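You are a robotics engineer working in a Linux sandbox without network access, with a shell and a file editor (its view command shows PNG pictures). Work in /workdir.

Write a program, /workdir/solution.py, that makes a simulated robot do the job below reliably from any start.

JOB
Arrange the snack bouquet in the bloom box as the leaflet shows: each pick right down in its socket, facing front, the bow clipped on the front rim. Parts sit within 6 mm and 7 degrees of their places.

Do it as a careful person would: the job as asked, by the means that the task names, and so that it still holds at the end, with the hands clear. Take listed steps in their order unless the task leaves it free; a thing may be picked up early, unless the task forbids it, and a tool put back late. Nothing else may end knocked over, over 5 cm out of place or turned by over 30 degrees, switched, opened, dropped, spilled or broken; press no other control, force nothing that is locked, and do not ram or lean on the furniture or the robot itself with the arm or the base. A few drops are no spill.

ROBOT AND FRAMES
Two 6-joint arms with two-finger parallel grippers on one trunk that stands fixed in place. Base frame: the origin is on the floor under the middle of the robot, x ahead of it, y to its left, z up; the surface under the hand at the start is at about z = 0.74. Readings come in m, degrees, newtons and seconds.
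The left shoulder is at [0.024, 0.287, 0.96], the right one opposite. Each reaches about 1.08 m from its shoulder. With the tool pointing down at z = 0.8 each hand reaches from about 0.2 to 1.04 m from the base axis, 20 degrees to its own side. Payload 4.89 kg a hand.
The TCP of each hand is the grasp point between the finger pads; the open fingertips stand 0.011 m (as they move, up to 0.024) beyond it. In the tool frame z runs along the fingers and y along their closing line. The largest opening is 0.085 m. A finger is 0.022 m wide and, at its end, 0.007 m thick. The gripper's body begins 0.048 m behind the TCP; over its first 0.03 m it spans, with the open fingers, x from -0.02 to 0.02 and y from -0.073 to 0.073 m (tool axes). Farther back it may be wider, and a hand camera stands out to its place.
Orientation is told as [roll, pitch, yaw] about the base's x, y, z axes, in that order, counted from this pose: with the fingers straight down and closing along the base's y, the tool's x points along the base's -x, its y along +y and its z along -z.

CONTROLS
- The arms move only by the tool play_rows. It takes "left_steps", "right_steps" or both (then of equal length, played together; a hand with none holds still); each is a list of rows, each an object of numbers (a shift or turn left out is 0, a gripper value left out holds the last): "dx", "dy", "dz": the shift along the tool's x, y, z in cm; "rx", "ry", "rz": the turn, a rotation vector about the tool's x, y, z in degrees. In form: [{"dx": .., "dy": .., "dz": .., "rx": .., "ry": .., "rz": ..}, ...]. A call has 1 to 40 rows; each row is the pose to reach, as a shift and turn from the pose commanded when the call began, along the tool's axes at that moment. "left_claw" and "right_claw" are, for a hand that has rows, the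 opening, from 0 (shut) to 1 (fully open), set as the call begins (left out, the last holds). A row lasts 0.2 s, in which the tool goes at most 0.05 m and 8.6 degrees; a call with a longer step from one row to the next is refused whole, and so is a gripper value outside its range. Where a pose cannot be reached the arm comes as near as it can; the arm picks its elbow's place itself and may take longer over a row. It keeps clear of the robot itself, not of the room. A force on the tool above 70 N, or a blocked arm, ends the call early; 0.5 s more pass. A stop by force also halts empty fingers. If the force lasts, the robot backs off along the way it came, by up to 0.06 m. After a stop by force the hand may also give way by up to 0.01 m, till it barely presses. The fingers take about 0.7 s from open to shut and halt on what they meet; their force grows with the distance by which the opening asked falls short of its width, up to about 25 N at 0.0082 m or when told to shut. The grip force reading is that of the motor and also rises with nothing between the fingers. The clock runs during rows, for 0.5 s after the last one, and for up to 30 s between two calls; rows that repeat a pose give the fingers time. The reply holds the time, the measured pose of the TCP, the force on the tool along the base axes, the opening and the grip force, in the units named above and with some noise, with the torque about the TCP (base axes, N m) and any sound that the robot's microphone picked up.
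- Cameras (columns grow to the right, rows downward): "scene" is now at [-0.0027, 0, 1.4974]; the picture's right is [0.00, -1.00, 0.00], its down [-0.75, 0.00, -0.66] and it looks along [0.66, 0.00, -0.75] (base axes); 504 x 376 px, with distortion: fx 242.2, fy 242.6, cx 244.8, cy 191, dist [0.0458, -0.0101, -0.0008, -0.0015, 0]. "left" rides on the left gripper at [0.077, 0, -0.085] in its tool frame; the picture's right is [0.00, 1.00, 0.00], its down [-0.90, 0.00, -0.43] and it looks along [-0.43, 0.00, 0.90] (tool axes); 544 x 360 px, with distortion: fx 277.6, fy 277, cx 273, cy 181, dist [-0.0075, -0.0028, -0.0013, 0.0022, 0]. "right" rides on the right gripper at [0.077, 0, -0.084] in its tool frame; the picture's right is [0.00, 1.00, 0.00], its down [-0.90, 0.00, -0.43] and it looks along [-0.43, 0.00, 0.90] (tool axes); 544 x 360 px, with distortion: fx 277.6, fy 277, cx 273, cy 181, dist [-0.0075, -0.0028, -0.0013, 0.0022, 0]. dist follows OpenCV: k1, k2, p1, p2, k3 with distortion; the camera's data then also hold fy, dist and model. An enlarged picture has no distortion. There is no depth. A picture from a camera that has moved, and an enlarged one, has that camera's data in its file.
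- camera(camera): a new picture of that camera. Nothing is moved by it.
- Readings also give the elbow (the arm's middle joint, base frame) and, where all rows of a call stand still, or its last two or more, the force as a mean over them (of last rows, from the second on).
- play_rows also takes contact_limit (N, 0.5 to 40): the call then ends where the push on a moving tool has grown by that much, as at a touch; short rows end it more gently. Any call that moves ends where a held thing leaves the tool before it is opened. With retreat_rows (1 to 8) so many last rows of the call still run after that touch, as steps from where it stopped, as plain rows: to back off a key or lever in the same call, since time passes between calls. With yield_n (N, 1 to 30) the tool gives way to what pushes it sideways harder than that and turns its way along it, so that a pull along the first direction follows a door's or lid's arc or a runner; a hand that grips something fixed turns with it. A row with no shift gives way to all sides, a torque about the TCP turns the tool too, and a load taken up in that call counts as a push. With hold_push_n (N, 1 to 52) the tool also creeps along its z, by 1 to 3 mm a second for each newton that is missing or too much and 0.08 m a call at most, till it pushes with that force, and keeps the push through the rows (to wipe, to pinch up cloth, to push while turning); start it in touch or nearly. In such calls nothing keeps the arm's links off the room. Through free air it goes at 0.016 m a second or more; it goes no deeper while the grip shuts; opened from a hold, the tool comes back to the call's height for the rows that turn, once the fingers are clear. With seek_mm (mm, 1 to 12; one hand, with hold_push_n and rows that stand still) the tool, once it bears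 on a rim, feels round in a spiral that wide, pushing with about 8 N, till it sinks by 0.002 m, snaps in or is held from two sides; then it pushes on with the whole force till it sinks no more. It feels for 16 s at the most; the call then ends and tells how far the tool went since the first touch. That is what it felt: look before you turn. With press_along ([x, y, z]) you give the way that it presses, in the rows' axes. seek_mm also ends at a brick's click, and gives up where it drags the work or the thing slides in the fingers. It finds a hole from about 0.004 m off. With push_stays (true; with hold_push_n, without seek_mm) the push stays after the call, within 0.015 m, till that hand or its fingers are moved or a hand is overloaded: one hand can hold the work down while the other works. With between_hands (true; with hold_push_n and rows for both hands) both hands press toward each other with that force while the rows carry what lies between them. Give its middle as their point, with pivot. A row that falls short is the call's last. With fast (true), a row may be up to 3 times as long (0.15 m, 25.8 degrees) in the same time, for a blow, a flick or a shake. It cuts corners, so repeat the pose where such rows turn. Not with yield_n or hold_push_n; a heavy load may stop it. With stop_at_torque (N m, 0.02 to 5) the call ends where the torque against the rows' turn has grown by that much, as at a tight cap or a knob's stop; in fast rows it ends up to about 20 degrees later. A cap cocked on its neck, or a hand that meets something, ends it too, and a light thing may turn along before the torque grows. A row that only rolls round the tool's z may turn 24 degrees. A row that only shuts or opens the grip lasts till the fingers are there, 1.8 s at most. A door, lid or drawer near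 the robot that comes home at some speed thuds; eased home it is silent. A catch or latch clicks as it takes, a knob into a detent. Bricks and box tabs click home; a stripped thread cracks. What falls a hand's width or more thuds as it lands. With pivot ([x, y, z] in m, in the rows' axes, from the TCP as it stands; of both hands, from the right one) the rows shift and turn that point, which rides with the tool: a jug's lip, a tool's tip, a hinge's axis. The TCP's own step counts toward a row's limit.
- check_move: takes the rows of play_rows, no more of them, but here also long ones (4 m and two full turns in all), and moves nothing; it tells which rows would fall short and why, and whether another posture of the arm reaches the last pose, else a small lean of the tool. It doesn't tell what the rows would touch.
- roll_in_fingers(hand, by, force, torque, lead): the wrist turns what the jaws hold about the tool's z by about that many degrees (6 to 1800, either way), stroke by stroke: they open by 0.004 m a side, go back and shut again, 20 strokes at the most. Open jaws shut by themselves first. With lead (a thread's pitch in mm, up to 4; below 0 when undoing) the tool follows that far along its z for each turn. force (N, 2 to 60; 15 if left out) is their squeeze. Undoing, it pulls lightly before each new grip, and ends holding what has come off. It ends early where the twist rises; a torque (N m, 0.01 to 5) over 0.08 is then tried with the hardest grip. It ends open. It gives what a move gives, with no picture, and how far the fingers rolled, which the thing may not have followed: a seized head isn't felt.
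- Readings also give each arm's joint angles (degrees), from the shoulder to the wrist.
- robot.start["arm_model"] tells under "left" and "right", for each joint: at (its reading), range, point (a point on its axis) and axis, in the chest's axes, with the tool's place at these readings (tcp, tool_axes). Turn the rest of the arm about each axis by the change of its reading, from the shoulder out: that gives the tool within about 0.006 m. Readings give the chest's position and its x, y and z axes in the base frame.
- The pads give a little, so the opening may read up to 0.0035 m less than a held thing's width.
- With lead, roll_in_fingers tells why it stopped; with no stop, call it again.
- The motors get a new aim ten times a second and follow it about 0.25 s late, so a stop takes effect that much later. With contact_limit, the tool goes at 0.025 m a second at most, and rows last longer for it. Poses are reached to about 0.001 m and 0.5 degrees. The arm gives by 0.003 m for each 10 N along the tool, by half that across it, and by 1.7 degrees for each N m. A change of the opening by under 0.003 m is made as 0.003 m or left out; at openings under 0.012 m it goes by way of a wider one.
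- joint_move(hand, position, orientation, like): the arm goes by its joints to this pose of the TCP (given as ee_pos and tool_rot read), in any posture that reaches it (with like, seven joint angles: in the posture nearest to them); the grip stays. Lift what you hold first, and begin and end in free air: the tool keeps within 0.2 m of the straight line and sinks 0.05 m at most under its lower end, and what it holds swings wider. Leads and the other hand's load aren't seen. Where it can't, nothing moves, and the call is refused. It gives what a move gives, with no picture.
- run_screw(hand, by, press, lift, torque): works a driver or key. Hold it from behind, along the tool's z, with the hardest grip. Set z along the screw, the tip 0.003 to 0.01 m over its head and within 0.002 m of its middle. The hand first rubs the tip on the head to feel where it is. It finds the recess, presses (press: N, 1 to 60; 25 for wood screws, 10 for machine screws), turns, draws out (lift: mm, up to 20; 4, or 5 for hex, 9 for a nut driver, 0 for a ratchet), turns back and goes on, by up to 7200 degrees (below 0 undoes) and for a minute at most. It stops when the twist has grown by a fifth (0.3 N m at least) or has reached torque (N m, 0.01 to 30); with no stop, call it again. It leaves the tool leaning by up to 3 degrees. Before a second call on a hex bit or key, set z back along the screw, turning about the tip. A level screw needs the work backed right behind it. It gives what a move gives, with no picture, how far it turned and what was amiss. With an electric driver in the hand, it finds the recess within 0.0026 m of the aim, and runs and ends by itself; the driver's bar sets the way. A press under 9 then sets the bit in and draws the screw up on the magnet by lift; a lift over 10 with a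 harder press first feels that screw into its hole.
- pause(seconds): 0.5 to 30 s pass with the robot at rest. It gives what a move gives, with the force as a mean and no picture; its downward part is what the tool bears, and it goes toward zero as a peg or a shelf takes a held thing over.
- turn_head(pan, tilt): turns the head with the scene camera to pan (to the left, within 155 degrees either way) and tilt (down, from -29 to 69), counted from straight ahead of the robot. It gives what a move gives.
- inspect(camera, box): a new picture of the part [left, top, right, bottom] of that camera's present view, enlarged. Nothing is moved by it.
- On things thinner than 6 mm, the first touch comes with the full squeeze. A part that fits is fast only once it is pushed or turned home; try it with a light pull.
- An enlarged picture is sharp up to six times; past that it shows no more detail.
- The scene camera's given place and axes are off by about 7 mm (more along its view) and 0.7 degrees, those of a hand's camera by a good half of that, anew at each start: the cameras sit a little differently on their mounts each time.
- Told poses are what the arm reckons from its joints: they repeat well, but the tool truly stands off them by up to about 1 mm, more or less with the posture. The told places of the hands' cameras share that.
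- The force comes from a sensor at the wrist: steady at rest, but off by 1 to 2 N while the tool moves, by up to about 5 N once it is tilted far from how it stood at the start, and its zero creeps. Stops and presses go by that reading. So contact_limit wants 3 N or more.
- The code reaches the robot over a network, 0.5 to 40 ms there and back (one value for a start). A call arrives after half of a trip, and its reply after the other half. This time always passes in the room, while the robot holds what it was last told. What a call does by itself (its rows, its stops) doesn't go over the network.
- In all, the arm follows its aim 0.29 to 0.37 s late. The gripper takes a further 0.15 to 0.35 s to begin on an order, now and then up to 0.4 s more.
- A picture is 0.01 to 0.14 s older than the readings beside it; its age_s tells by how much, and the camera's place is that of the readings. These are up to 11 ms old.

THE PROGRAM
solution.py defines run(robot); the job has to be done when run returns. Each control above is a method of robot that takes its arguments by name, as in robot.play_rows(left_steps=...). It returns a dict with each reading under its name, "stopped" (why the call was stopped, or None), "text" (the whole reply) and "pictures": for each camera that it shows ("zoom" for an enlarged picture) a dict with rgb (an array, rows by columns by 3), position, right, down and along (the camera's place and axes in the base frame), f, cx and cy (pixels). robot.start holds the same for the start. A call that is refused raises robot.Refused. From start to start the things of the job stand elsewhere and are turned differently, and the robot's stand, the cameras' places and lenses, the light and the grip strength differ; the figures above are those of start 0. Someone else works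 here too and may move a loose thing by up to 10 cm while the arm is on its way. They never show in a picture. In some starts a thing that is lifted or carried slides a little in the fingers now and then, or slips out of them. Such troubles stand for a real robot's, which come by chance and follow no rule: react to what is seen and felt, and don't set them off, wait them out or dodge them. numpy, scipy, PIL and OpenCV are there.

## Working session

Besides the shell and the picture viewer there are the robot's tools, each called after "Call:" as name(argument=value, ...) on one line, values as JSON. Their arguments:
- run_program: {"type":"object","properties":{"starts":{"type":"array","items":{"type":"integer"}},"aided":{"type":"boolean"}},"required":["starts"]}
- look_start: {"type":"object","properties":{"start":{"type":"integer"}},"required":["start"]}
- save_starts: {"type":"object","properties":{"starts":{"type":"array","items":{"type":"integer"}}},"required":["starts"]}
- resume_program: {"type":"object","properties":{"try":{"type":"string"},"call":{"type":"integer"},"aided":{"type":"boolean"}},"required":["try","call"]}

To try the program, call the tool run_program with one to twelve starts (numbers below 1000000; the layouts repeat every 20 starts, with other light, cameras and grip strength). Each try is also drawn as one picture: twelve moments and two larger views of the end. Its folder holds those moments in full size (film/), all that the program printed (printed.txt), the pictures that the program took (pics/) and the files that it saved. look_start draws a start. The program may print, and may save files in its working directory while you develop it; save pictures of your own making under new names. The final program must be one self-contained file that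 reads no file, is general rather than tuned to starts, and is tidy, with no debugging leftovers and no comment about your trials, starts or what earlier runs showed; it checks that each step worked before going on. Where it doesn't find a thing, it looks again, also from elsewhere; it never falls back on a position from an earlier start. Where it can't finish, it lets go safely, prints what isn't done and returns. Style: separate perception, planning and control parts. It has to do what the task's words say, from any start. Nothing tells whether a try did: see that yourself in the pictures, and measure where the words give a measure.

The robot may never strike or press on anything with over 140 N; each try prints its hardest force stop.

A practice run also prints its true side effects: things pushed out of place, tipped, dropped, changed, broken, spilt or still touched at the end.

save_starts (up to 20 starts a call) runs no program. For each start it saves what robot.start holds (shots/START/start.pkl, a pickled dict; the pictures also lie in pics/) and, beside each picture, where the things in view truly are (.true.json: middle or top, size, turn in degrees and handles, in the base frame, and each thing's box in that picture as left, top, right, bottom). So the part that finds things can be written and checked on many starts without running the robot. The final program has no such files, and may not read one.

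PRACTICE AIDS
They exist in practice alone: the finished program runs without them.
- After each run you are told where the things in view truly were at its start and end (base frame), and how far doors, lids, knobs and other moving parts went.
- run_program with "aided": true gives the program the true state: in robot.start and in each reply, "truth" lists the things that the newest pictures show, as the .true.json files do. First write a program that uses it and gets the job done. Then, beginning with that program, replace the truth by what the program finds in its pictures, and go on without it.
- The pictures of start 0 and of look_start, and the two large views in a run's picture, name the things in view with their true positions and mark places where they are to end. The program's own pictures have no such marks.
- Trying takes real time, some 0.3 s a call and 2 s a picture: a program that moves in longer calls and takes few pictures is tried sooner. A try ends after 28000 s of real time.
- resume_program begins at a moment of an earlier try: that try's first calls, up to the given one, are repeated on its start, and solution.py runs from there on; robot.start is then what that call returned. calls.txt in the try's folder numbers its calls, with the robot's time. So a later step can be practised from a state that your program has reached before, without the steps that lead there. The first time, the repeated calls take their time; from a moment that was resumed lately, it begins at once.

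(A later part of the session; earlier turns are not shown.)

```bash
cd /workdir && cat src/40_planning.py
```

```text
# ======================================================================================
# Planning
# ======================================================================================

UP = np.array([0, 0, 1.0])
TABLETOP = block((0, 1500), 1500, (640, 740))
TRUNK = block((-250, 130), 330, (700, 1100)) + block((-120, 70), 110, (1100, 1600))
LIFT = 0.048  # how far off a grasp begins
BEFORE_PRESS = np.array([0, -0.018, 0.022])  # how far off the press on the bow begins, in the box's frame
MOST_SKEW = 11  # of the bow in the fingers
DETOUR = 50  # the cost of having to lay a part down on its way and grip it anew
LEVERS = np.radians([0.8, 0.8, 0.7, 0.5, 0.5, 0.15])  # about how far a degree of each joint moves things


class Trouble(Exception):
    """A step could not be done as planned."""


class NoWay(Trouble):
    """No plan was found, and trying again from the same state will not find one."""


class World:
    """All that is known of the table."""

    def __init__(self, hands):
        self.hands, self.box, self.racks, self.parts = hands, None, [], []
        self.clutter = block((450, 1500), 1500, (740, 1010))
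        self.bare = []     # places on the table
        self.missing = []  # parts, at the places where they were last

    def other(self, hand):
        return self.hands[hand is self.hands[0]]

    def stands(self):
        return [self.box] + self.racks if self.box else []

    def load(self, carrier):
        return [part for part in self.parts if part.carrier is carrier]

    def waiting(self, kind):
        return [part for part in self.parts if part.model is kind and not part.home]

    def open_sockets(self):
        """The empty sockets of the box and the racks, as (stand, pose on it)."""
        sockets = [(self.box, seat) for seat in SOCKETS]
        sockets += [(rack, seat) for rack, (_, seats) in zip(self.racks, RACKS)
                    for kind, seat in seats if kind is not BOW]
        return [(stand, seat) for stand, seat in sockets
                if all(apart(seat, part.local)[0] > 0.017 for part in self.load(stand))]

    def cargo(self, carrier):
        """Solids of a carrier's load, in its own frame."""
        return join(part.model.solids.at(part.local) for part in self.load(carrier))

    def things(self, *without):
        """Solids of the things and arms, but for those named and what these carry."""
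        things = [thing for thing in self.stands() + self.parts if thing.carrier not in without]
        return join(each.solids() for each in things + self.hands if each not in without)

    def stands_at(self, part):
        """Those of the box and the racks that a part is in, or lies close to."""
        points = apply(part.pose, np.vstack([part.model.foot, part.model.head]))
        return [stand for stand in self.stands() if stand.solids().distance(points).min() < 0.015]

    def stray(self, hand, q):
        """How far each posture takes a hand's load from the middle of the work toward the table's edges."""
        far = np.zeros(len(q))
        for part in self.load(hand):
            places = [*self.bare, *(stand.pose[:3, 3] for stand in self.stands())]
            hull = cv2.convexHull(np.float32(places)[:, :2].copy())
            heads = apply(hand.arm.tool(q) @ part.local, part.model.head).mean(1)
            far += [max(-cv2.pointPolygonTest(hull, head[:2], True), 0) for head in heads]
        return far

    def mover(self, hand, gap, *without, load=Solids(), other=None):
        """A hand's arm among the things on the table and the other arm, at rest unless its solids are given."""
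        other = self.other(hand).solids(self.other(hand).home) if other is None else other
        fixed = self.things(*self.hands, *without) + other + self.clutter + TABLETOP + TRUNK
        return Mover(hand.arm, gripper(gap) + load, fixed)

    def carrier(self, hand):
        """The mover for a hand with what it holds, once the other arm is at rest."""
        return self.mover(hand, hand.gap, load=self.cargo(hand))

    def as_it_is(self, hand):
        """The mover for a hand with what it holds, with the other arm where it is now."""
        other = self.other(hand)
        return self.mover(hand, hand.gap, load=self.cargo(hand),
                          other=other.solids() + self.cargo(other).at(other.pose))


def travel(a, b):
    """About how far an arm moves between postures."""
    return np.linalg.norm((a - b) * LEVERS, axis=-1)


class Mover:
    """An arm with its tool among solids that stand still."""

    def __init__(self, arm, tool, fixed):
        self.arm, self.fixed = arm, fixed
        self.body = arm.links[1:] + tool
        self.frame = np.minimum(np.arange(1, len(self.body) + 1), 4)

    def room(self, q, limit):
        poses = self.arm.frames(q)[:, self.frame] @ self.body.poses
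        return np.concatenate([gaps(part, self.body.halves, self.fixed, limit)
                               for part in np.array_split(poses, 1 + len(poses) // 40)])

    def strain(self, tools, least, ample=0.02):
        """How awkward each series of tool poses is; inf if out of reach, or with less room than the least."""
        q = self.arm.joints(tools)
        fine = self.arm.allows(q).all(1)
        cost = np.full(len(tools), np.inf)
        if fine.any():
            q, tools = q[fine], tools[fine]
            room = self.room(q.reshape(-1, 6), ample).reshape(q.shape[:2]).min(1)
            awkward = 2 * (1 + tools[..., 2, 2]) + ramp(q[..., 2], 40, 14) ** 2 + ramp(np.abs(q[..., 5]), 150, 170) / 2
            cramped = 3 * (1 - room / ample) ** 2 + 5 * ramp(room, 0.0015, 0.0005) + 15 * ramp(room, 0.0005, -0.004)
            cost[fine] = np.where(room < np.broadcast_to(least, len(fine))[fine], np.inf, cramped + awkward.max(1))
        return cost

    def stopovers(self, start, goal, count):
        """Postures to try between two tool poses: next to either of them, and anywhere between."""
        tools = []
        for T in (start, goal):
            ways = np.vstack([np.zeros(3), T[:3, 0], -T[:3, 0], T[:3, 1], -T[:3, 1], (-1, 0, 0)]) * (1, 1, 0)
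            tools += [pose(way * far + UP * high) @ T
                      for way in ways for far in (0.05, 0.12) for high in (0.02, 0.1, 0.2)]
            tools += [T @ shift(z=-back) for back in (0.04, 0.1)] + [pose(UP * 0.28) @ T]
        q = self.arm.joints(np.array([start, goal]))
        blends = self.arm.tool(q[0] + RANDOM.uniform(-0.1, 1.1, (count, 6)) * (q[1] - q[0]))
        blends[:, :3, 3] += RANDOM.uniform((-0.2, -0.15, -0.03), (0.04, 0.15, 0.28), (count, 3))
        shaken = np.array([start, goal]) @ twist(
            RANDOM.normal(size=(count // 2, 2, 6)) * spread_of(0.025, 6) - np.eye(6)[2] * 0.05)
        q = self.arm.joints(np.concatenate([tools, blends, *shaken]))
        return q[self.arm.allows(q)]

    def route(self, start, goal, slope, count, trail, toll):
        """Postures from one tool pose to another. The room asked for grows with the distance from both."""
        ends = np.array([start, goal])
        nodes = self.arm.joints(ends)
        if not np.isfinite(nodes).all():
            return None
        spare = self.room(nodes, 0.03)
        if spare[1] < -0.004:
            return None

        def clear(q):
            far = np.linalg.norm(self.arm.tool(q)[:, None, :3, 3] - ends[:, :3, 3], axis=2)
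            return self.room(q, 0.03) > np.minimum(spare + slope * far, 0.012 + 0.12 * slope).min(1) - 0.002

        def snag(a, b, spacing):
            q = np.linspace(a, b, int(travel(a, b) / spacing) + 4)
            q = q[~clear(q)]
            return q[len(q) // 2] if len(q) else None

        if snag(*nodes, 0.008) is None:
            return nodes
        more = np.unique(np.vstack([self.stopovers(start, goal, count), *trail]), axis=0)
        nodes = np.vstack([nodes, more[clear(more)]])
        return shortest_way(nodes, toll(nodes), snag, 2 * count)


def shortest_way(nodes, tolls, snag, tries):
    """Postures from the first node to the second, or None. Legs are tested as needed; those near a snag get dearer."""
    lengths = travel(nodes[:, None], nodes) + 1e-9
    cost, proven = lengths ** 1.2 + 0.06 + tolls, set()
    for _ in range(tries):
        total, after = dijkstra(cost, indices=1, return_predecessors=True)
        if np.isinf(total[0]):
            break
        path = [0]
        while path[-1] != 1:
            path.append(after[path[-1]])
        for spacing, (a, b) in itertools.product((0.05, 0.008), zip(path, path[1:])):
            where = None if (spacing, a, b) in proven else snag(nodes[a], nodes[b], spacing)
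            if where is not None:
                break
            proven.add((spacing, a, b))
        else:
            return nodes[path]
        squares = travel(nodes, where) ** 2
        along = (squares[:, None] - squares) / (2 * lengths) + lengths / 2
        beside = squares[:, None] - along ** 2 + (along - np.clip(along, 0, lengths)) ** 2
        cost += 0.25 / (1 + beside / 0.05 ** 2) ** 2
        cost[a, b] = cost[b, a] = np.inf
    return None


def plan_route(world, hand, tool, efforts):
    """Postures that take the hand to a pose with as much room as can be had, or None."""
    mover = world.as_it_is(hand)
    routes = (mover.route(hand.pose, tool, slope, count, hand.trail[-12:], lambda q: 4 * world.stray(hand, q))
              for slope, count in efforts)
    return next((route for route in routes if route is not None), None)


def plan_exit(world, hand, liked):
    """The end of the freest straight way into the open for a hand and its load, by choice the liked way."""
    ways = (turn("z", np.arange(0, 360, 30))[:, None]
            @ turn("y", np.array([20, 40, 60, 80])))[..., :3, 2].reshape(-1, 3)
    ways = np.vstack([liked, UP, ways, *(np.outer((-1, 1), part.pose[:3, 2]) for part in world.load(hand))])
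    lengths = np.arange(1, 21) * LIFT / 8
    tools = placed((ways[:, None] * lengths[:, None]).reshape(-1, 3), hand.pose[None])
    q = hand.arm.joints(tools)
    room = np.where(hand.arm.allows(q), world.as_it_is(hand).room(np.nan_to_num(q), 0.025), -1).reshape(len(ways), -1)
    cost = (np.cumsum((np.maximum(0.002 - room, 0) / 0.004) ** 2, 1) + 8 * ramp(room, 0.025, 0) + 15 * lengths
            - (ways @ liked)[:, None] + np.where(lengths < LIFT - MM, np.inf, 0))
    return tools[cost.argmin()]


def way_out(kind, place):
    """The direction in which a part is taken up from a place."""
    return UP if kind is BOW else place[:3, 2]


def backed_off(tools, up, distance):
    """Tool poses drawn back from a part: as nearly along up as the pads can slide."""
    closing = tools[..., :3, 1]
    away = tools.copy()
    away[..., :3, 3] += distance * unit(up - (closing @ up)[..., None] * closing)
    return away


def sights(target, headings, tilts, distances):
    """Tool poses whose camera has the target in the part of its picture that the fingers leave free."""
    aim = np.radians(17)
    aims = CAMERA[:3, 3] + np.outer(distances, (-np.sin(aim), 0, np.cos(aim)))
    turns = turn("z", headings)[:, None] @ turn("y", np.degrees(aim) - np.array(tilts)) @ DOWN
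    return (pose(target) @ turns[:, :, None] @ placed(-aims)).reshape(-1, 4, 4)


def outlooks(mover, points, screen, tilts, distances):
    """Tool poses from which the camera sees the points past the screen, the camera's places, and what each costs."""
    tools = sights(points.mean(0), np.arange(0, 360, 15), tilts, distances)
    cost = mover.strain(tools[:, None], 0.02, 0.04) / 2
    eyes = (tools @ CAMERA)[:, :3, 3]
    for k in np.flatnonzero(np.isfinite(cost)):
        hidden = screen.hide(eyes[k], points).mean()
        cost[k] += 6 * hidden if hidden < 0.8 else np.inf
    fine = np.isfinite(cost)
    return tools[fine], eyes[fine], cost[fine]


def viewpoints(mover, points, screen, count, tilts, distances):
    """Tool poses for seeing the points from different sides, as near the first tilt as can be."""
    tools, eyes, cost = outlooks(mover, points, screen, tilts, distances)
    cost += np.abs(np.degrees(np.arccos(unit(eyes - points.mean(0))[:, 2])) - tilts[0]) / 25
    bearings, chosen = unit((eyes - points.mean(0))[:, :2]), []
    while len(chosen) < count and np.isfinite(cost).any():
        k = cost.argmin()
        chosen.append(tools[k])
        alike = bearings @ bearings[k]
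        cost += np.where(alike > 0.9, np.inf, 1.5 * alike)
    return sorted(chosen, key=lambda T: mover.arm.joints(T)[5])


def above(world, hand, tool, stand):
    """The tool pose raised until the hand and its load are over a stand and its load, and the camera sees the stand.

    The bow goes on in front of the picks, and need not be lifted over them.
    """
    body, load = gripper(hand.gap) + world.cargo(hand), world.cargo(stand).at(stand.pose)
    under = stand.solids() if any(part.model is BOW for part in world.load(hand)) else stand.solids() + load
    rise = max(under.corners()[:, 2].max() + 0.02 - body.at(tool).corners()[:, 2].min(), 0)
    steps = spots(np.arange(-120, 121, 40), np.arange(-120, 121, 40), np.linspace(0, rise / MM, 6))
    tools, points = placed(steps, tool[None]), apply(stand.pose, stand.model.pattern[0][2])
    cost = (world.carrier(hand).strain(tools[:, None], 0.005) + 20 * (rise - steps[:, 2])
            + 8 * np.linalg.norm(steps[:, :2], axis=1)
            + 20 * world.stray(hand, np.nan_to_num(hand.arm.joints(tools))))
    best = np.inf, tool
    for k in np.argsort(cost):
        if cost[k] < best[0]:
            camera = tools[k] @ CAMERA
            local = apply(inv(camera), points)
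            seen = ((np.abs(local[:, :2]) < local[:, 2:] * (0.9, 0.6)).all(1)
                    & ~(body.at(tools[k]) + load).hide(camera[:3, 3], points))
            best = min(best, (cost[k] + 8 * ramp(seen.mean(), 0.4, 0), tools[k]), key=lambda option: option[0])
    return best[1]


def top_grips(kind):
    """Tool poses in a part's frame that take it from above, and how little each is liked."""
    if kind is BOW:  # across its loops, with the fingers in front of the box's wall; a skew grip won't push it on
        options = [(turn("y", roll) @ turn("x", lean) @ shift(y=-0.011) @ turn("z", 90),
                    ((lean - 25) / 30) ** 2 + abs(roll) / 4 + 9 * (abs(roll) > MOST_SKEW))
                   for lean in range(0, 57, 7) for roll in range(-18, 19, 6)]
    else:
        options = [(turn("y", lean) @ shift(z=-0.0125), (lean / 36) ** 2) for lean in range(-42, 43, 7)]
    grips = [pose(kind.hold) @ T @ turn("z", side) @ DOWN @ shift(z=-fingertip(kind.thickness))
             for T, _ in options for side in (0, 180)]
    return np.array(grips), np.repeat([cost for _, cost in options], 2)


def strain_at(world, hand, part, place, grips):
    """The strain of taking the part up from a place, or of setting it there, with each grip."""
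    mover = world.mover(hand, part.model.opening, part, load=jaws(part.model.opening))
    tools = np.stack([backed_off(place @ grips, way_out(part.model, place), d) for d in np.linspace(0, LIFT, 5)], 1)
    return mover.strain(tools, -0.003, 0.012)


def box_grips(world, hand, part, seat):
    """The grips from above, and the cost of setting the part in its seat with each."""
    grips, dislike = top_grips(part.model)
    return grips, dislike + strain_at(world, hand, part, world.box.pose @ seat, grips)


def plan_fetch(world, part, seat):
    """The cost, the hand and the grip from above that take a part from where it is to its seat in the box."""
    grips, _ = top_grips(part.model)
    setting = np.array([box_grips(world, hand, part, seat)[1] for hand in world.hands])
    costs = (np.minimum(setting, setting.min() + DETOUR) + part.misses * RANDOM.random(len(grips))
             + [strain_at(world, hand, part, part.pose, grips) + 2 * np.linalg.norm((hand.arm.base - part.pose)[:2, 3])
                for hand in world.hands])
    side, k = np.unravel_index(costs.argmin(), costs.shape)
    return costs.min(), world.hands[side], grips[k]


def gauge_views(world, hand, kind, tool, place):
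    """The cost of two poses from which the other hand sees a part that the hand holds at a place, and the poses.

    They look across its foot, about at right angles to each other: aslant at a pick, along the slot of the bow.
    """
    helper, holder, points = world.other(hand), hand.solids(tool), apply(place, kind.foot)
    mover = world.mover(helper, helper.gap, other=holder + kind.solids.at(place))
    stands = world.things(*world.hands)
    tools, eyes, cost = outlooks(mover, points, holder + stands + kind.solids.only("").at(place),
                                 (45, 60), (0.23, 0.27))
    if not len(tools):
        return np.inf, []
    rays, q = unit(apply(inv(place), eyes) - kind.foot.mean(0)), helper.arm.joints(tools)
    bearings = unit(rays[:, :2])
    cost += [stands.hide(eye, 2.5 * points - 1.5 * eye).mean() for eye in eyes]
    cost += 6 * ramp(np.abs(rays[:, 2]), 0.6, 0.95) + 0.2 * travel(q, helper.arm.joints(helper.home))
    first, both = ((30 * bearings[:, 1] ** 2, cost) if kind is BOW
                   else (0, cost + 4 * ramp(np.abs(rays[:, 1]), 0.5, 0.15)))
    pairs = (first + both)[:, None] + both + 8 * (bearings @ bearings.T) ** 4 + 0.5 * travel(q[:, None], q)
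    return pairs.min(), tools[list(np.unravel_index(pairs.argmin(), pairs.shape))]


def plan_station(world, hand, part, goal):
    """A tool pose over bare table, on the way to the goal, where the other hand can look at the held part."""
    points = np.concatenate([world.bare + UP * height for height in (0.06, 0.1, 0.17)])
    places = placed(points, turn("z", np.arange(0, 360, 30)))
    tools = places @ inv(part.local)
    detour = sum(travel(hand.arm.joints(tools), hand.arm.joints(T)) for T in (hand.pose, goal))
    rank = np.repeat(np.tile(np.arange(len(world.bare)), 3), 12)
    cost = (world.carrier(hand).strain(tools[:, None], 0.025, 0.05) + np.nan_to_num(detour)
            + 0.05 * rank + 8 * places[:, 2, 3])
    totals = {k: cost[k] + gauge_views(world, hand, part.model, tools[k], places[k])[0]
              for k in np.argsort(cost)[:120:4] if np.isfinite(cost[k])}
    if not np.isfinite(min(totals.values(), default=np.inf)):
        raise NoWay(f"no room to look at the {part.model.name} in the hand")
    return tools[min(totals, key=totals.get)]


def plan_laying(world, hand, part):
    """The tool pose that puts a held part on bare table, as low as the hand can get it."""
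    body = (gripper(hand.gap + 0.016) + world.cargo(hand)).corners()
    turns = turn("z", np.arange(0, 360, 30))[:, None] @ turn("x", np.arange(-90, 91, 15)) @ pose(-part.model.hold)
    tools = placed(world.bare[:6], turns.reshape(-1, 4, 4)) @ inv(part.local)
    tools[:, 2, 3] += TABLE - apply(tools, body)[..., 2].min(1)
    heights = apply(tools @ part.local, part.model.head)[..., 2].mean(1) - TABLE
    cost = 40 * heights + 0.1 * np.repeat(np.arange(6), len(tools) // 6)
    for rise, least in ((LIFT, 0.025), (0.012, 0.011)):
        cost += world.carrier(hand).strain((pose(UP * rise) @ tools)[:, None], least, 1.6 * least)
    if np.isinf(cost.min()):
        raise NoWay(f"no room to lay the {part.model.name} down")
    return tools[cost.argmin()]


def straddles_rim(place):
    """Whether the bow, at a place in the box's frame, has only to be pressed down."""
    distance, angle = apart(place @ shift(z=-0.008), RIM)
    across, along = np.abs(place - RIM)[(1, 0), 3]
    return distance < 0.012 and angle < 13 and across < 0.0055 and along < 0.005


def plan_press(world, bow, seat):
    """The hand, and its pose in the box's frame, whose shut fingertips bear on the top of the bow once that is home."""
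    box, options = world.box, list(itertools.product(range(14, 64, 7), (0, -12, 12), (0, 90, 180, 270)))
    presses = np.array([seat @ shift(0, -0.005, 0.0007) @ turn("y", roll) @ turn("x", lean)
                        @ shift(y=0.011 if spin % 180 else 0.007) @ turn("z", spin) @ DOWN @ shift(z=-fingertip(0))
                        for lean, roll, spin in options])
    series = box.pose @ placed(np.outer((0, 0.5, 1), BEFORE_PRESS * UP)) @ presses[:, None]
    picks = join(part.solids() for part in world.load(box) if part is not bow)
    costs = np.array([world.mover(hand, 0, box).strain(series, 0.002)
                      + Mover(hand.arm, gripper(0), picks).strain(series, -0.011, 0.008)
                      + world.mover(hand, 0).strain(box.pose @ pose(BEFORE_PRESS) @ presses[:, None], 0.001, 0.01)
                      + 0.5 * np.nan_to_num(travel(hand.arm.joints(series[:, 0]), hand.arm.joints(hand.pose)))
                      + [abs(roll) / 12 for _, roll, _ in options] for hand in world.hands])
    if np.isinf(costs.min()):
        raise NoWay("no room to press the bow down")
    side, k = np.unravel_index(costs.argmin(), costs.shape)
    return world.hands[side], presses[k]


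def plan_pinch(world, hand, part):
    """Ways to pinch a loose part by its stick, head or clip: (cost, grip, width, opening), the best first."""
    kind, along = part.model, part.pose[:3, 2]
    across = unit(np.cross(UP, along))
    level = pose(part.pose[:3, 3], np.column_stack([along, across, np.cross(along, across)]))
    others = world.things(*world.hands, part) + world.clutter + TRUNK + world.other(hand).solids(world.other(hand).home)
    others, head = others[others.colours != "wood"], part.solids().only("").grown(-0.002)
    ground = (TABLETOP + join(rack.solids().only("wood") for rack in world.racks)).at(shift(z=-0.0045))  # is felt for
    if kind is BOW:
        holds = [(0.018, 0.0, (-0.008, -0.012), (0.004, 0.002), others + head, 0.0)]
    else:
        holds = [(0.008, 0.0, np.arange(0.008, kind.bare - 0.0105, 0.006), np.arange(0.002, 0.0105, 0.002),
                  others + head, 1.0)]
    if kind in (COCONUT, WAFER) and abs(part.pose[2, 0]) < 0.5:
        holds.append((2 * kind.solids.halves[-1, 0], -0.007, kind.bare + np.array([0.02, 0.034]),
                      (0.007, 0.004, 0.002), others, 0.0))
    if kind is not BOW and abs(part.pose[2, 0]) > 0.6:  # on edge, its head can be taken by the faces
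        holds.append((kind.thickness, kind.hold[1], np.linspace(kind.bare + 0.015, kind.hold[2], 3),
                      np.array([0.016, 0.01]) - kind.head[:, 0].max(), others, 2.0))
    ways = []
    for (width, y, heights, depths, fixed, base), spare in itertools.product(holds, (0.014, 0.007)):
        z, depth, lean, tilt, side = np.array(list(itertools.product(
            heights, depths, range(-75, 76, 15), (0, -12, 12, -24, 24), (0, 180)))).T
        tools = (pose(part.pose[:3, 1] * y) @ level @ twist(np.outer(z, np.eye(6)[0]) - np.outer(depth, np.eye(6)[2]))
                 @ turn("x", tilt) @ turn("y", lean) @ turn("z", side) @ DOWN @ shift(z=-fingertip(width)))
        cost = (base + np.abs(lean) / 30 + np.abs(tilt) / 8 + 250 * (max(depths) - depth) + 10 * np.abs(z - 0.03)
                + 0.008 / spare)
        cost += part.misses * RANDOM.random(len(cost)) + 3 * (z < 0.01) + 2 * (np.abs(lean) > 45)
        for gap in (width, width + spare):
            cost[np.isinf(Mover(hand.arm, gripper(gap), ground).strain(
                tools[:, None], 0.0003 + 0.003 * (tilt != 0)))] = np.inf
        tools, cost = tools[np.isfinite(cost)], cost[np.isfinite(cost)]
        series = tools[:, None] @ placed(np.outer((0, -0.01, -0.025, -LIFT), UP))
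        cost += Mover(hand.arm, gripper(width + spare) + jaws(width), fixed).strain(series, 0.0005, 0.008)
        ways += [(c, inv(part.pose) @ tool, width, width + spare) for c, tool in zip(cost, tools) if np.isfinite(c)]
    return sorted(ways, key=lambda way: way[0])


def plan_taking(world, giver, kind, tool, place, grips, costs, room=0.005):
    """The cost and the grip with which the other hand takes a part that the giver holds at a place."""
    taking = world.mover(world.other(giver), kind.opening, other=giver.solids(tool, 0.03))
    tools = np.stack([backed_off(place @ grips, place[:3, 2], d) for d in (0, LIFT / 2, LIFT)], 1)
    total = costs + taking.strain(tools, room, 0.02)
    return total.min(), grips[total.argmin()]


def plan_meeting(world, giver, kind, pinch, grips, costs):
    """Where the giver offers a pinched part to the other hand: the cost and the pick's pose."""
    taker, best = world.other(giver), (np.inf, None)
    turns = (turn("z", np.arange(0, 360, 30))[:, None] @ turn("x", np.array([-60, -45, -30, 30, 45, 60]))
             @ pose(-kind.hold))
    places = placed(np.concatenate([world.bare[:4] + UP * height for height in (0.17, 0.25)]), turns.reshape(-1, 4, 4))
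    giving = world.mover(giver, 0.01, load=kind.solids.at(inv(pinch)))
    offer = giving.strain((places @ pinch)[:, None], 0.025, 0.05) + 5 * (places[:, 2, 3] - TABLE)
    lean = 2 * (1 - places[:, 2, 2]) - 1.5 * places[:, 1, 2] * taker.arm.sign
    for k in np.argsort(offer + lean)[:16]:
        if np.isfinite(offer[k]):
            cost = offer[k] + plan_taking(world, giver, kind, places[k] @ pinch, places[k], grips, costs)[0]
            if cost < best[0] and kind is not BOW:
                cost += gauge_views(world, giver, kind, places[k] @ pinch, places[k])[0] / 2
            if cost < best[0]:
                best = cost, places[k]
    return best


def plan_rescue(world, part, seat):
    """The hand that pinches a lying part for the other one, its grip, the width and the opening; or None."""
    plans = []
    for giver in world.hands:
        grips, costs = box_grips(world, world.other(giver), part, seat)
        for cost, pinch, *gaps_used in plan_pinch(world, giver, part)[:6]:
            meeting = plan_meeting(world, giver, part.model, pinch, grips, costs)[0]
            plans.append((cost + min(meeting, DETOUR), giver, pinch, *gaps_used))
            if np.isfinite(meeting):
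                break
    return min(plans, key=lambda plan: plan[0])[1:] if plans else None


def plan_drag(world, part):
    """The hand, the pose where its shut fingertips touch a lying part, and the shift into the open; or None."""
    others, body = world.things(*world.hands, part) + world.clutter, part.solids().at(shift(z=0.005))
    head, foot = apply(part.pose, part.model.head).mean(0), apply(part.pose, part.model.foot)
    top = head + UP * (0.05 - 0.05 * min(part.solids().grown(0.002).hits(head + 0.05 * UP, head[None]).min(), 1))
    leans = np.array([turn("y", a) @ turn("x", b) for a, b in ((0, 0), (25, 0), (-25, 0), (0, 25), (0, -25))])
    tools = (pose(top) @ turn("z", np.arange(0, 360, 30))[:, None] @ leans @ DOWN
             @ shift(z=-fingertip(0))).reshape(-1, 4, 4)
    steps, plans = [], []
    for step in apply(turn("z", np.arange(0, 360, 15)), spots((20, 45, 80), 0, 0)).reshape(-1, 3):
        room = gaps(placed(np.outer(np.linspace(0, 1, 10), step))[:, None] @ body.poses, body.halves, others, 0.01)
        if room.min() > min(room[0], 0) - 0.002:
            openness = sum(min(others.distance(foot + step + UP * height).min() / height, 1) for height in (0.02, 0.07))
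            steps.append((6 * np.linalg.norm(head + step - world.bare[0]) - openness
                          + 0.2 * part.misses * RANDOM.random(), step))
    for (cost, step), hand in itertools.product(sorted(steps, key=lambda each: each[0])[:12], world.hands):
        way = placed(np.vstack([UP * 0.03, UP * 0.004 + np.outer(np.linspace(0, 1, 6), step)]))
        strain = world.mover(hand, 0, part).strain(way @ tools[:, None], 0.002, 0.01)
        plans.append((4 * cost + strain.min(), hand, tools[strain.argmin()], step))
    plans = [plan for plan in plans if np.isfinite(plan[0])]
    return min(plans, key=lambda plan: plan[0])[1:] if plans else None
```

```bash
cd /workdir && sed -n 1,430p src/50_control.py
```

```text
# ======================================================================================
# Control
# ======================================================================================

ROW_KEYS = "dx", "dy", "dz", "rx", "ry", "rz"
TOUCH, FIRM = 4.0, 35.0  # newtons
EMPTY = 0.3 * MM  # shut fingers with nothing between them read less
FRICTION = 0.5  # of a stick on a socket, at the most
TRIES = 8
FAINT, PLAIN = 0.025, 0.15  # the likeness of a loose part that is worth a closer look, and of one that leaves no doubt
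NUDGES = np.array([(0, 0), (0, 0), (0, 1.5), (0, -1.5), (1.5, 0), (-1.5, 0)]) * MM


class Bump(Trouble):
    """A hand has met something where the way was thought to be free."""


class Eye(Camera):
    """A camera of the robot."""

    def __init__(self, robot, name):
        super().__init__()
        self.robot, self.name = robot, name
        picture = robot.start["pictures"][name]
        self.f, self.centre = picture["f"], np.array([picture["cx"], picture["cy"]])
        self.size = np.array(picture["rgb"].shape[1::-1])
        self.balanced(picture["rgb"])

    def view(self, directions, known, slack=0.4 * MM):
        """An enlarged picture that takes in the directions, which are given in the camera's frame."""
        pixels = np.clip(self.f * directions[:, :2] / np.maximum(directions[:, 2:], 0.01) + self.centre, 0, self.size)
        size = self.size * np.clip((np.ptp(pixels, axis=0) / self.size).max(), 0.2, 1)
        corner = np.clip((pixels.min(0) + pixels.max(0) - size) / 2, 0, self.size - size)
        reply = self.robot.inspect(camera=self.name, box=[int(round(v)) for v in (*corner, *corner + size)])
        return View(reply["pictures"]["zoom"], self, known, slack)


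class Hand:
    """One arm with its gripper and camera."""

    def __init__(self, robot, side):
        self.robot, self.side, self.arm, self.eye = robot, side, Arm(side), Eye(robot, side)
        self.home, self.trail = shift(0.4, 0.62 * self.arm.sign, 1.12) @ DOWN, []
        self.read(robot.start)

    def read(self, reply):
        axes = Rotation.from_euler("xyz", reply[f"{self.side}_tool_rot"], degrees=True).as_matrix()
        self.pose = pose(reply[f"{self.side}_ee_pos"], axes) @ DOWN
        self.gap = reply[f"{self.side}_finger_gap"]

    def solids(self, tool=None, gap=None):
        tool = self.pose if tool is None else tool
        links = self.arm.links.at(self.arm.frames(np.nan_to_num(self.arm.joints(tool)))[:4])
        return links + gripper(self.gap if gap is None else gap).at(tool)

    def view(self, points, margin, known, slack=0.4 * MM):
        local = apply(inv(self.pose @ CAMERA @ self.eye.mount), points)
        return self.eye.view((local[:, None] + CORNERS * (margin, margin, 0)).reshape(-1, 3), known, slack)

    def play(self, tools, **options):
        """Go through the tool poses, a row for each; True if a touch has ended the move."""
        steps = untwist(inv(self.pose) @ tools) * np.repeat((100, 180 / np.pi), 3)
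        rows = [dict(zip(ROW_KEYS, step)) for step in steps.tolist()]
        try:
            reply = self.robot.play_rows(**{f"{self.side}_steps": rows + rows[-1:]}, **options)
        except self.robot.Refused as refusal:
            raise Trouble(str(refusal)) from refusal
        self.read(reply)
        why = reply["stopped"]
        if why and "as much as was asked" not in why:
            raise Trouble(why) if "left the tool" in why else Bump(why)
        return bool(why)

    def fingers(self, gap):
        self.play(np.repeat(self.pose[None], 3, 0), **{f"{self.side}_claw": min(gap / FULL_GAP, 1.0)})

    def is_empty(self):
        self.fingers(0)
        return self.gap < EMPTY

    def swing(self, q, pace):
        """Go straight in the joints, easing off and on, and never fast downward."""
        start = self.arm.joints(self.pose)
        self.trail.append(start)
        tools = self.arm.tool(np.linspace(start, q, 41))
        length, angle = apart(tools[:-1], tools[1:])
        rows = 40 * max(length.max() / 0.042 / pace, angle.max() / 7.6 / pace, -np.diff(tools[:, 2, 3]).min() / 0.02)
        calls = int(rows // 35) + 1
        speeds = np.convolve(np.ones(int(rows / calls) + 1), np.ones(3))
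        for call in range(calls):
            self.play(self.arm.tool(start + np.outer(call + speeds.cumsum() / speeds.sum(), q - start) / calls))

    def line(self, tool):
        self.play(between(self.pose, tool))

    def feel(self, tool, step, force=TOUCH):
        """Go straight and slowly; True if a touch has ended the move."""
        return self.play(between(self.pose, tool, step), contact_limit=force)

    def pause(self, seconds):
        reply = self.robot.pause(seconds=seconds)
        self.read(reply)
        return reply

    def force(self):
        return np.array(self.pause(1.5)[f"{self.side}_contact_force"])

    def bear_down(self, force, step=(0, 0, 0)):
        """Press straight down from where the tool touches, and keep that up through a level step."""
        way = placed(np.outer(np.clip(np.linspace(-0.4, 1, 32), 0, 1), step), self.pose[None])
        self.play(way, hold_push_n=force, press_along=(-self.pose[2, :3]).tolist())

    def is_caught(self, free):
        """Whether what is held resists a light pull; free is the force on it in free air."""
        slack = 0
        while slack < 4:
            push = (self.force() - free) @ UP
            if push < -1.5:
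                return True
            slack += 1 if push < 1 else 0.3
            self.line(pose(UP * (1 + max(push, 0) / 4) * MM) @ self.pose)
        return False

    def settle(self, tool):
        """Take out what is left of the error at a pose."""
        for _ in range(2):
            distance, angle = apart(self.pose, tool)
            if distance > 0.3 * MM or angle > 0.12:
                self.line(tool)


class Job:
    def __init__(self, robot):
        self.robot, self.head = robot, Eye(robot, "scene")
        self.hands = [Hand(robot, "left"), Hand(robot, "right")]
        self.world = World(self.hands)
        self.surfaces = []

    # ---- moving ----

    def move(self, hand, tool, first=True):
        """Take the hand to a pose, round all that is known; out of a tight spot it first feels its way."""
        for force in (6, 10):
            if self.world.as_it_is(hand).room(hand.arm.joints(hand.pose[None]), 0)[0] < -0.003:
                self.ease_out(hand, UP, force)
        for _ in range(2):
            for q in self.find_way(hand, tool, first)[1:]:
                hand.swing(q, 0.8 if self.world.load(hand) else 1.0)
            if apart(hand.pose, tool)[0] < 0.005:
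                return
        raise Bump(f"the {hand.side} hand did not get where it was sent")

    def find_way(self, hand, tool, first):
        """The postures on a free way to a pose; for a hand that goes first, the other one makes way if it has to."""
        world, other = self.world, self.world.other(hand)
        route = plan_route(world, hand, tool, [(0.15, 120), (0.1, 300)])
        if route is None and first and not world.load(other):
            with contextlib.suppress(NoWay):
                self.move(other, other.home, first=False)
        if route is None:
            route = plan_route(world, hand, tool, [(0.1, 300), (0.05, 400), (0.0, 400)])
        if route is None:
            raise NoWay(f"no free way for the {hand.side} hand")
        return route

    def ease_out(self, hand, liked, force):
        hand.feel(plan_exit(self.world, hand, liked), 3.5 * MM, force)

    def rest(self, hand):
        if apart(hand.pose, hand.home)[0] > 0.01:
            self.move(hand, hand.home)

    def make_way_for(self, hand):
        other = self.world.other(hand)
        if not self.world.load(other):
            self.rest(other)

    def open_to(self, hand, gap):
        """Set the opening of an empty hand, where its fingers have room for that."""
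        if abs(gap - hand.gap) > 0.002:
            mover = self.world.mover(hand, gap, load=jaws(max(gap, hand.gap)))
            if mover.room(hand.arm.joints(hand.pose[None]), 0.01)[0] < 0.004:
                self.rest(hand)
            hand.fingers(gap)

    def arms(self):
        return join(hand.solids() for hand in self.hands).grown(0.0015)

    def nearest_hand(self, place):
        """The free hand that is to look at a place; one whose camera is dazzled counts as farther off."""
        return min((hand for hand in self.hands if not self.world.load(hand)),
                   key=lambda hand: np.linalg.norm(hand.arm.base[:2, 3] - place[:2]) + 0.6 * np.mean(hand.eye.glares))

    # ---- looking ----

    def look_round(self, hand, points, margin, known, count, tilts, distances, screen=Solids()):
        """Pictures of the points from several sides, past the screen and what is known to stand round them."""
        world = self.world
        self.make_way_for(hand)
        self.open_to(hand, FULL_GAP)
        views = []
        for tool in viewpoints(world.as_it_is(hand), points, known + screen + world.clutter, count, tilts, distances):
            self.move(hand, tool)
            views.append(hand.view(points, margin, known + self.arms()))
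        if len(views) < 2:
            raise NoWay("no place to look from")
        return views

    def overview(self, pan, tilt):
        self.robot.turn_head(pan=pan, tilt=tilt)
        return self.head.view(CORNERS[1::2] * (0.6, 0.4, 1), self.arms())

    def find_stands(self):
        """Where the box and the racks stand, roughly."""
        world, places = self.world, on_table(np.arange(0.3, 1.1, 0.008), np.arange(-0.7, 0.7, 0.008))
        stands = [Thing(BOX, np.eye(4))] + [Thing(model, np.eye(4)) for model, _ in RACKS]
        parts = [Thing(kind, seat, rack) for rack, (_, seats) in zip(stands[1:], RACKS) for kind, seat in seats]
        wanted = list(stands)
        for pan, tilt in ((0, 50), (22, 50), (-22, 50), (0, 40), (0, 62)):
            view = self.overview(pan, tilt)
            for stand in list(wanted):
                stand.local, score = find_stand([view], stand.model, [p for p in parts if p.carrier is stand], places)
                if score > 0.1:
                    wanted.remove(stand)
            if not wanted:
                world.box, world.racks, world.parts = stands[0], stands[1:], parts
                return
        raise Trouble(f"the {wanted[0].model.name} is not to be seen")

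    def find_room(self):
        self.world.bare = bare_places(self.overview(0, 60), self.world.things(*self.hands))

    def scan(self, rack):
        """Three pictures a little apart, for what else stands round the rack and the box."""
        hand, behind = self.nearest_hand(rack.pose[:3, 3]), rack.pose[:3, 1]
        target = (rack.pose + self.world.box.pose)[:3, 3] / 2 + 0.1 * behind + 0.12 * UP
        heading = np.degrees(np.arctan2(behind[1], behind[0]))
        tools = sights(target, heading + np.array([0, -20, 20]), (45, 35), (0.5, 0.56))
        tools = tools[:, None] @ CAMERA @ placed(np.array([(0, 0, 0), (0.04, 0, 0), (0, -0.04, 0)])) @ inv(CAMERA)
        cost = self.world.carrier(hand).strain(tools, 0.02, 0.04) + 0.1 * np.arange(len(tools))
        views = []
        for tool in tools[cost.argmin()]:
            self.move(hand, tool)
            views.append(hand.eye.view(CORNERS[1::2], self.arms()))
        self.surfaces.append((views[0], surface_points(views)))
        self.rest(hand)

    def map_clutter(self, tolerance):
        points = np.concatenate([apply(view.pose, local) for view, local in self.surfaces])
        points = points[points[:, 2] > TABLE + 0.035]
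        beside = self.world.things(*self.hands).distance(points * (1, 1, 0) + UP * TABLE) > tolerance
        self.world.clutter = columns_under(points[beside])

    def calibrate(self, hand):
        """How the hand's camera sits on its mount, and where the box stands, from all round the box."""
        box = self.world.box
        for _ in range(2):
            views = self.look_round(hand, apply(box.pose, ring(95, 56, 60)), 0.03,
                                    self.world.things(box, *self.hands), 6, (10, 25, 40), (0.24, 0.3, 0.36))
            guess, _ = find_stand(views, BOX, [], around(box.pose[:3, 3], 0.12, 0.008))
            found = fit(views, BOX.solids, guess, spread_of(0.01, 3) * LEVEL, 0.008, spread_of(0.005, 0.4))
            box.local = found.pose
            if found.share > 0.55:
                hand.eye.mount = hand.eye.mount @ found.mount
                return
        raise Trouble("the box does not look as it should")

    def examine(self, rack):
        """Where a rack stands, from close by."""
        points = apply(rack.pose, ring(83, 110, 30))
        views = self.look_round(self.nearest_hand(rack.pose[:3, 3]), points, 0.1, Solids(), 3, (25, 40), (0.36, 0.42))
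        self.locate(rack, views, 0.04)

    def search_for(self, stand, views, radius):
        heading = np.degrees(np.arctan2(stand.pose[1, 0], stand.pose[0, 0]))
        return find_stand(views, stand.model, self.world.load(stand), around(stand.pose[:3, 3], radius, 0.008),
                          heading + np.arange(-48, 49, 4))

    def locate(self, stand, views, radius):
        """Set the pose of the box or a rack from pictures; with a radius, it is first searched for that far.

        False if the pictures take in too little of it.
        """
        guess = self.search_for(stand, views, radius)[0] if radius else stand.pose
        solids = stand.model.solids + self.world.cargo(stand).grown(0.002).blank()
        found = fit(views, solids, guess, spread_of(0.003, 1) * LEVEL, 0.004 if radius else 0.002)
        if found.visible < 40 and not radius:
            return False
        stand.doubted = found.share < 0.4
        if stand.doubted:
            raise Trouble(f"the {stand.model.name} is not where it was")
        stand.local = found.pose
        return True

    def lose(self, part):
        part.pass_to(None)
        self.world.parts.remove(part)
        self.world.missing.append(part)

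    def regain(self, kind, place):
        """Enter a missing part at the place where it has been found."""
        world, part = self.world, Thing(kind, place)
        world.missing.remove(min(world.missing, key=lambda lost: (lost.model is not kind, apart(lost.pose, place)[0])))
        world.parts.append(part)
        tops = world.clutter.poses[:, :3, 3] + world.clutter.halves * UP
        world.clutter = world.clutter[part.solids().distance(tops) > 0.02]
        if kind is BOW and straddles_rim(inv(world.box.pose) @ place):
            part.pass_to(world.box)
        return part

    def spot(self, views, kind, place, radius, *without):
        """The pose and likeness of what looks most like a loose part of the kind near the place."""
        world = self.world
        if kind is BOW:
            found, score = find_on_rim(views, world.box.pose @ RIM)
            if score > 0.17:
                return found, score
        alike = (join(part.solids() for part in world.parts if part not in without)
                 + world.things().only("socket", "holder"))
        views = [view.masked(alike.grown(0.002)) for view in views]
        return find_bow(views, place, radius) if kind is BOW else find_loose(views, kind, place, radius)

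    def survey(self):
        for hand in self.hands:
            self.rest(hand)
        self.find_stands()
        self.find_room()
        self.surfaces = []
        for rack in self.world.racks:
            self.scan(rack)
        self.map_clutter(0.04)
        for hand in self.hands:
            self.calibrate(hand)
        for rack in self.world.racks:
            self.examine(rack)
        self.map_clutter(0.02)

    def find_again(self, stand):
        """Find the box or a rack after it has been moved."""
        for hand in self.hands:
            self.park(hand)
        place = stand.pose[:3, 3]
        view = self.overview(float(np.degrees(np.arctan2(place[1], place[0]))), 50)
        found, score = self.search_for(stand, [view], 0.15)
        if score > 0.03:
            stand.local = found
        hand = self.nearest_hand(place)
        self.locate(stand, self.look_round(hand, stand.solids().corners(), 0.06, Solids(), 3,
                                           (15, 30), (0.42, 0.5)), 0.1)
        self.world.bare = self.world.bare[np.argsort(stand.solids().distance(self.world.bare) < 0.055, kind="stable")]

    def watch(self, hand, stand):
        """Set the pose of the box or a rack from where the hand is; False if too little of it is in sight."""
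        known = self.world.things(stand, *self.hands) + self.arms() + self.world.cargo(hand).at(hand.pose).grown(0.003)
        return self.locate(stand, [hand.view(stand.solids().corners(), 0.01, known)], 0)

    def hover(self, hand, tool, stand):
        """Go high over a tool pose, and see from there that the box or the rack is in its place."""
        self.make_way_for(hand)
        self.move(hand, above(self.world, hand, tool, stand))
        if not self.watch(hand, stand):
            self.find_again(stand)
            self.make_way_for(hand)

    def hunt(self, kind):
        """Look for a missing part, where it was last and then all over the table."""
        world = self.world
        last = [np.array([*part.pose[:2, 3], TABLE]) for part in world.missing[::-1] if part.model is kind]
        last.append(world.box.pose[:3, 3] + 0.04 * UP)
        others = on_table((0.36, 0.56, 0.76), (-0.4, -0.2, 0, 0.2, 0.4))
        for place in last + sorted(others, key=lambda other: np.linalg.norm(other - last[0])):
            with contextlib.suppress(NoWay):
                views = self.look_round(self.nearest_hand(place), place + ring(70, 70, 5), 0.1, Solids(), 3,
                                        (25, 12, 45), (0.34, 0.42), world.things(*self.hands))
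                found, score = self.spot(views, kind, place, 0.17)
                found = self.study(kind, found) if score > FAINT else None
                if found is not None:
                    self.regain(kind, found)
                    return
        print(f"The {kind.name} is nowhere to be seen.")

    def recover(self, kind, tip):
        """Find a part that has got away; a pick may have fallen into a socket, and stand there."""
        world = self.world
        near = [Thing(kind, seat, stand) for stand, seat in world.open_sockets()
                if kind is not BOW and np.linalg.norm((stand.pose @ seat)[:2, 3] - tip[:2]) < 0.05]
        if near:
            points, screen = np.vstack([signs_of(part) for part in near]), world.things(*self.hands)
            views = self.look_round(self.nearest_hand(tip), points, 0.025, Solids(), 3, (35, 50), (0.3, 0.36), screen)
            found = find_standing(views, kind, np.array([part.pose for part in near]), screen)
            if found is not None:
                self.regain(kind, found).pass_to(min(near, key=lambda part: apart(part.pose, found)[0]).carrier)
                return
        self.hunt(kind)

    def study(self, kind, guess, *without):
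        """The pose of a loose part from close by, once two looks agree on it; None if it is not there.

        A pick that is mostly hidden is looked at from more sides, and counts only if its edges fit well.
        """
        screen, sides = self.world.things(*without, *self.hands), 3
        for _ in range(4):
            points = apply(guess, np.vstack([kind.foot, kind.head]))
            views = self.look_round(self.nearest_hand(points.mean(0)), points, 0.03, Solids(), sides,
                                    (38, 50, 26, 14), (0.24, 0.3, 0.36), screen)
            found, score = self.spot(views, kind, points.mean(0), 0.08, *without)
            sure = score > PLAIN
            if kind is not BOW:
                solids = kind.solids + screen.grown(-0.001).at(inv(found)).blank()
                edges = fit(views, solids, found, spread_of(0.003, (4, 4, 3)), 0.003, step=MM)
                found = edges.pose if edges.share > 0.4 else found
                sure |= sides > 3 and score > FAINT and edges.share > 0.72 and edges.visible > 150
            distance, angle = apart(guess, found)
            if sure and distance < 0.02 and angle < 60:
                return found
            if sure:
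                guess = found
            elif sides == 3 and score > FAINT / 2:
                sides = 6
            else:
                break
        return None

    def gauge(self, hand, part):
        """Measure how the part sits in the fingers, with the cameras of both hands."""
        helper, kind = self.world.other(hand), part.model
        points, views = apply(part.pose, np.vstack([kind.foot, kind.head])), []
        for tool in gauge_views(self.world, hand, kind, hand.pose, part.pose)[1]:
```

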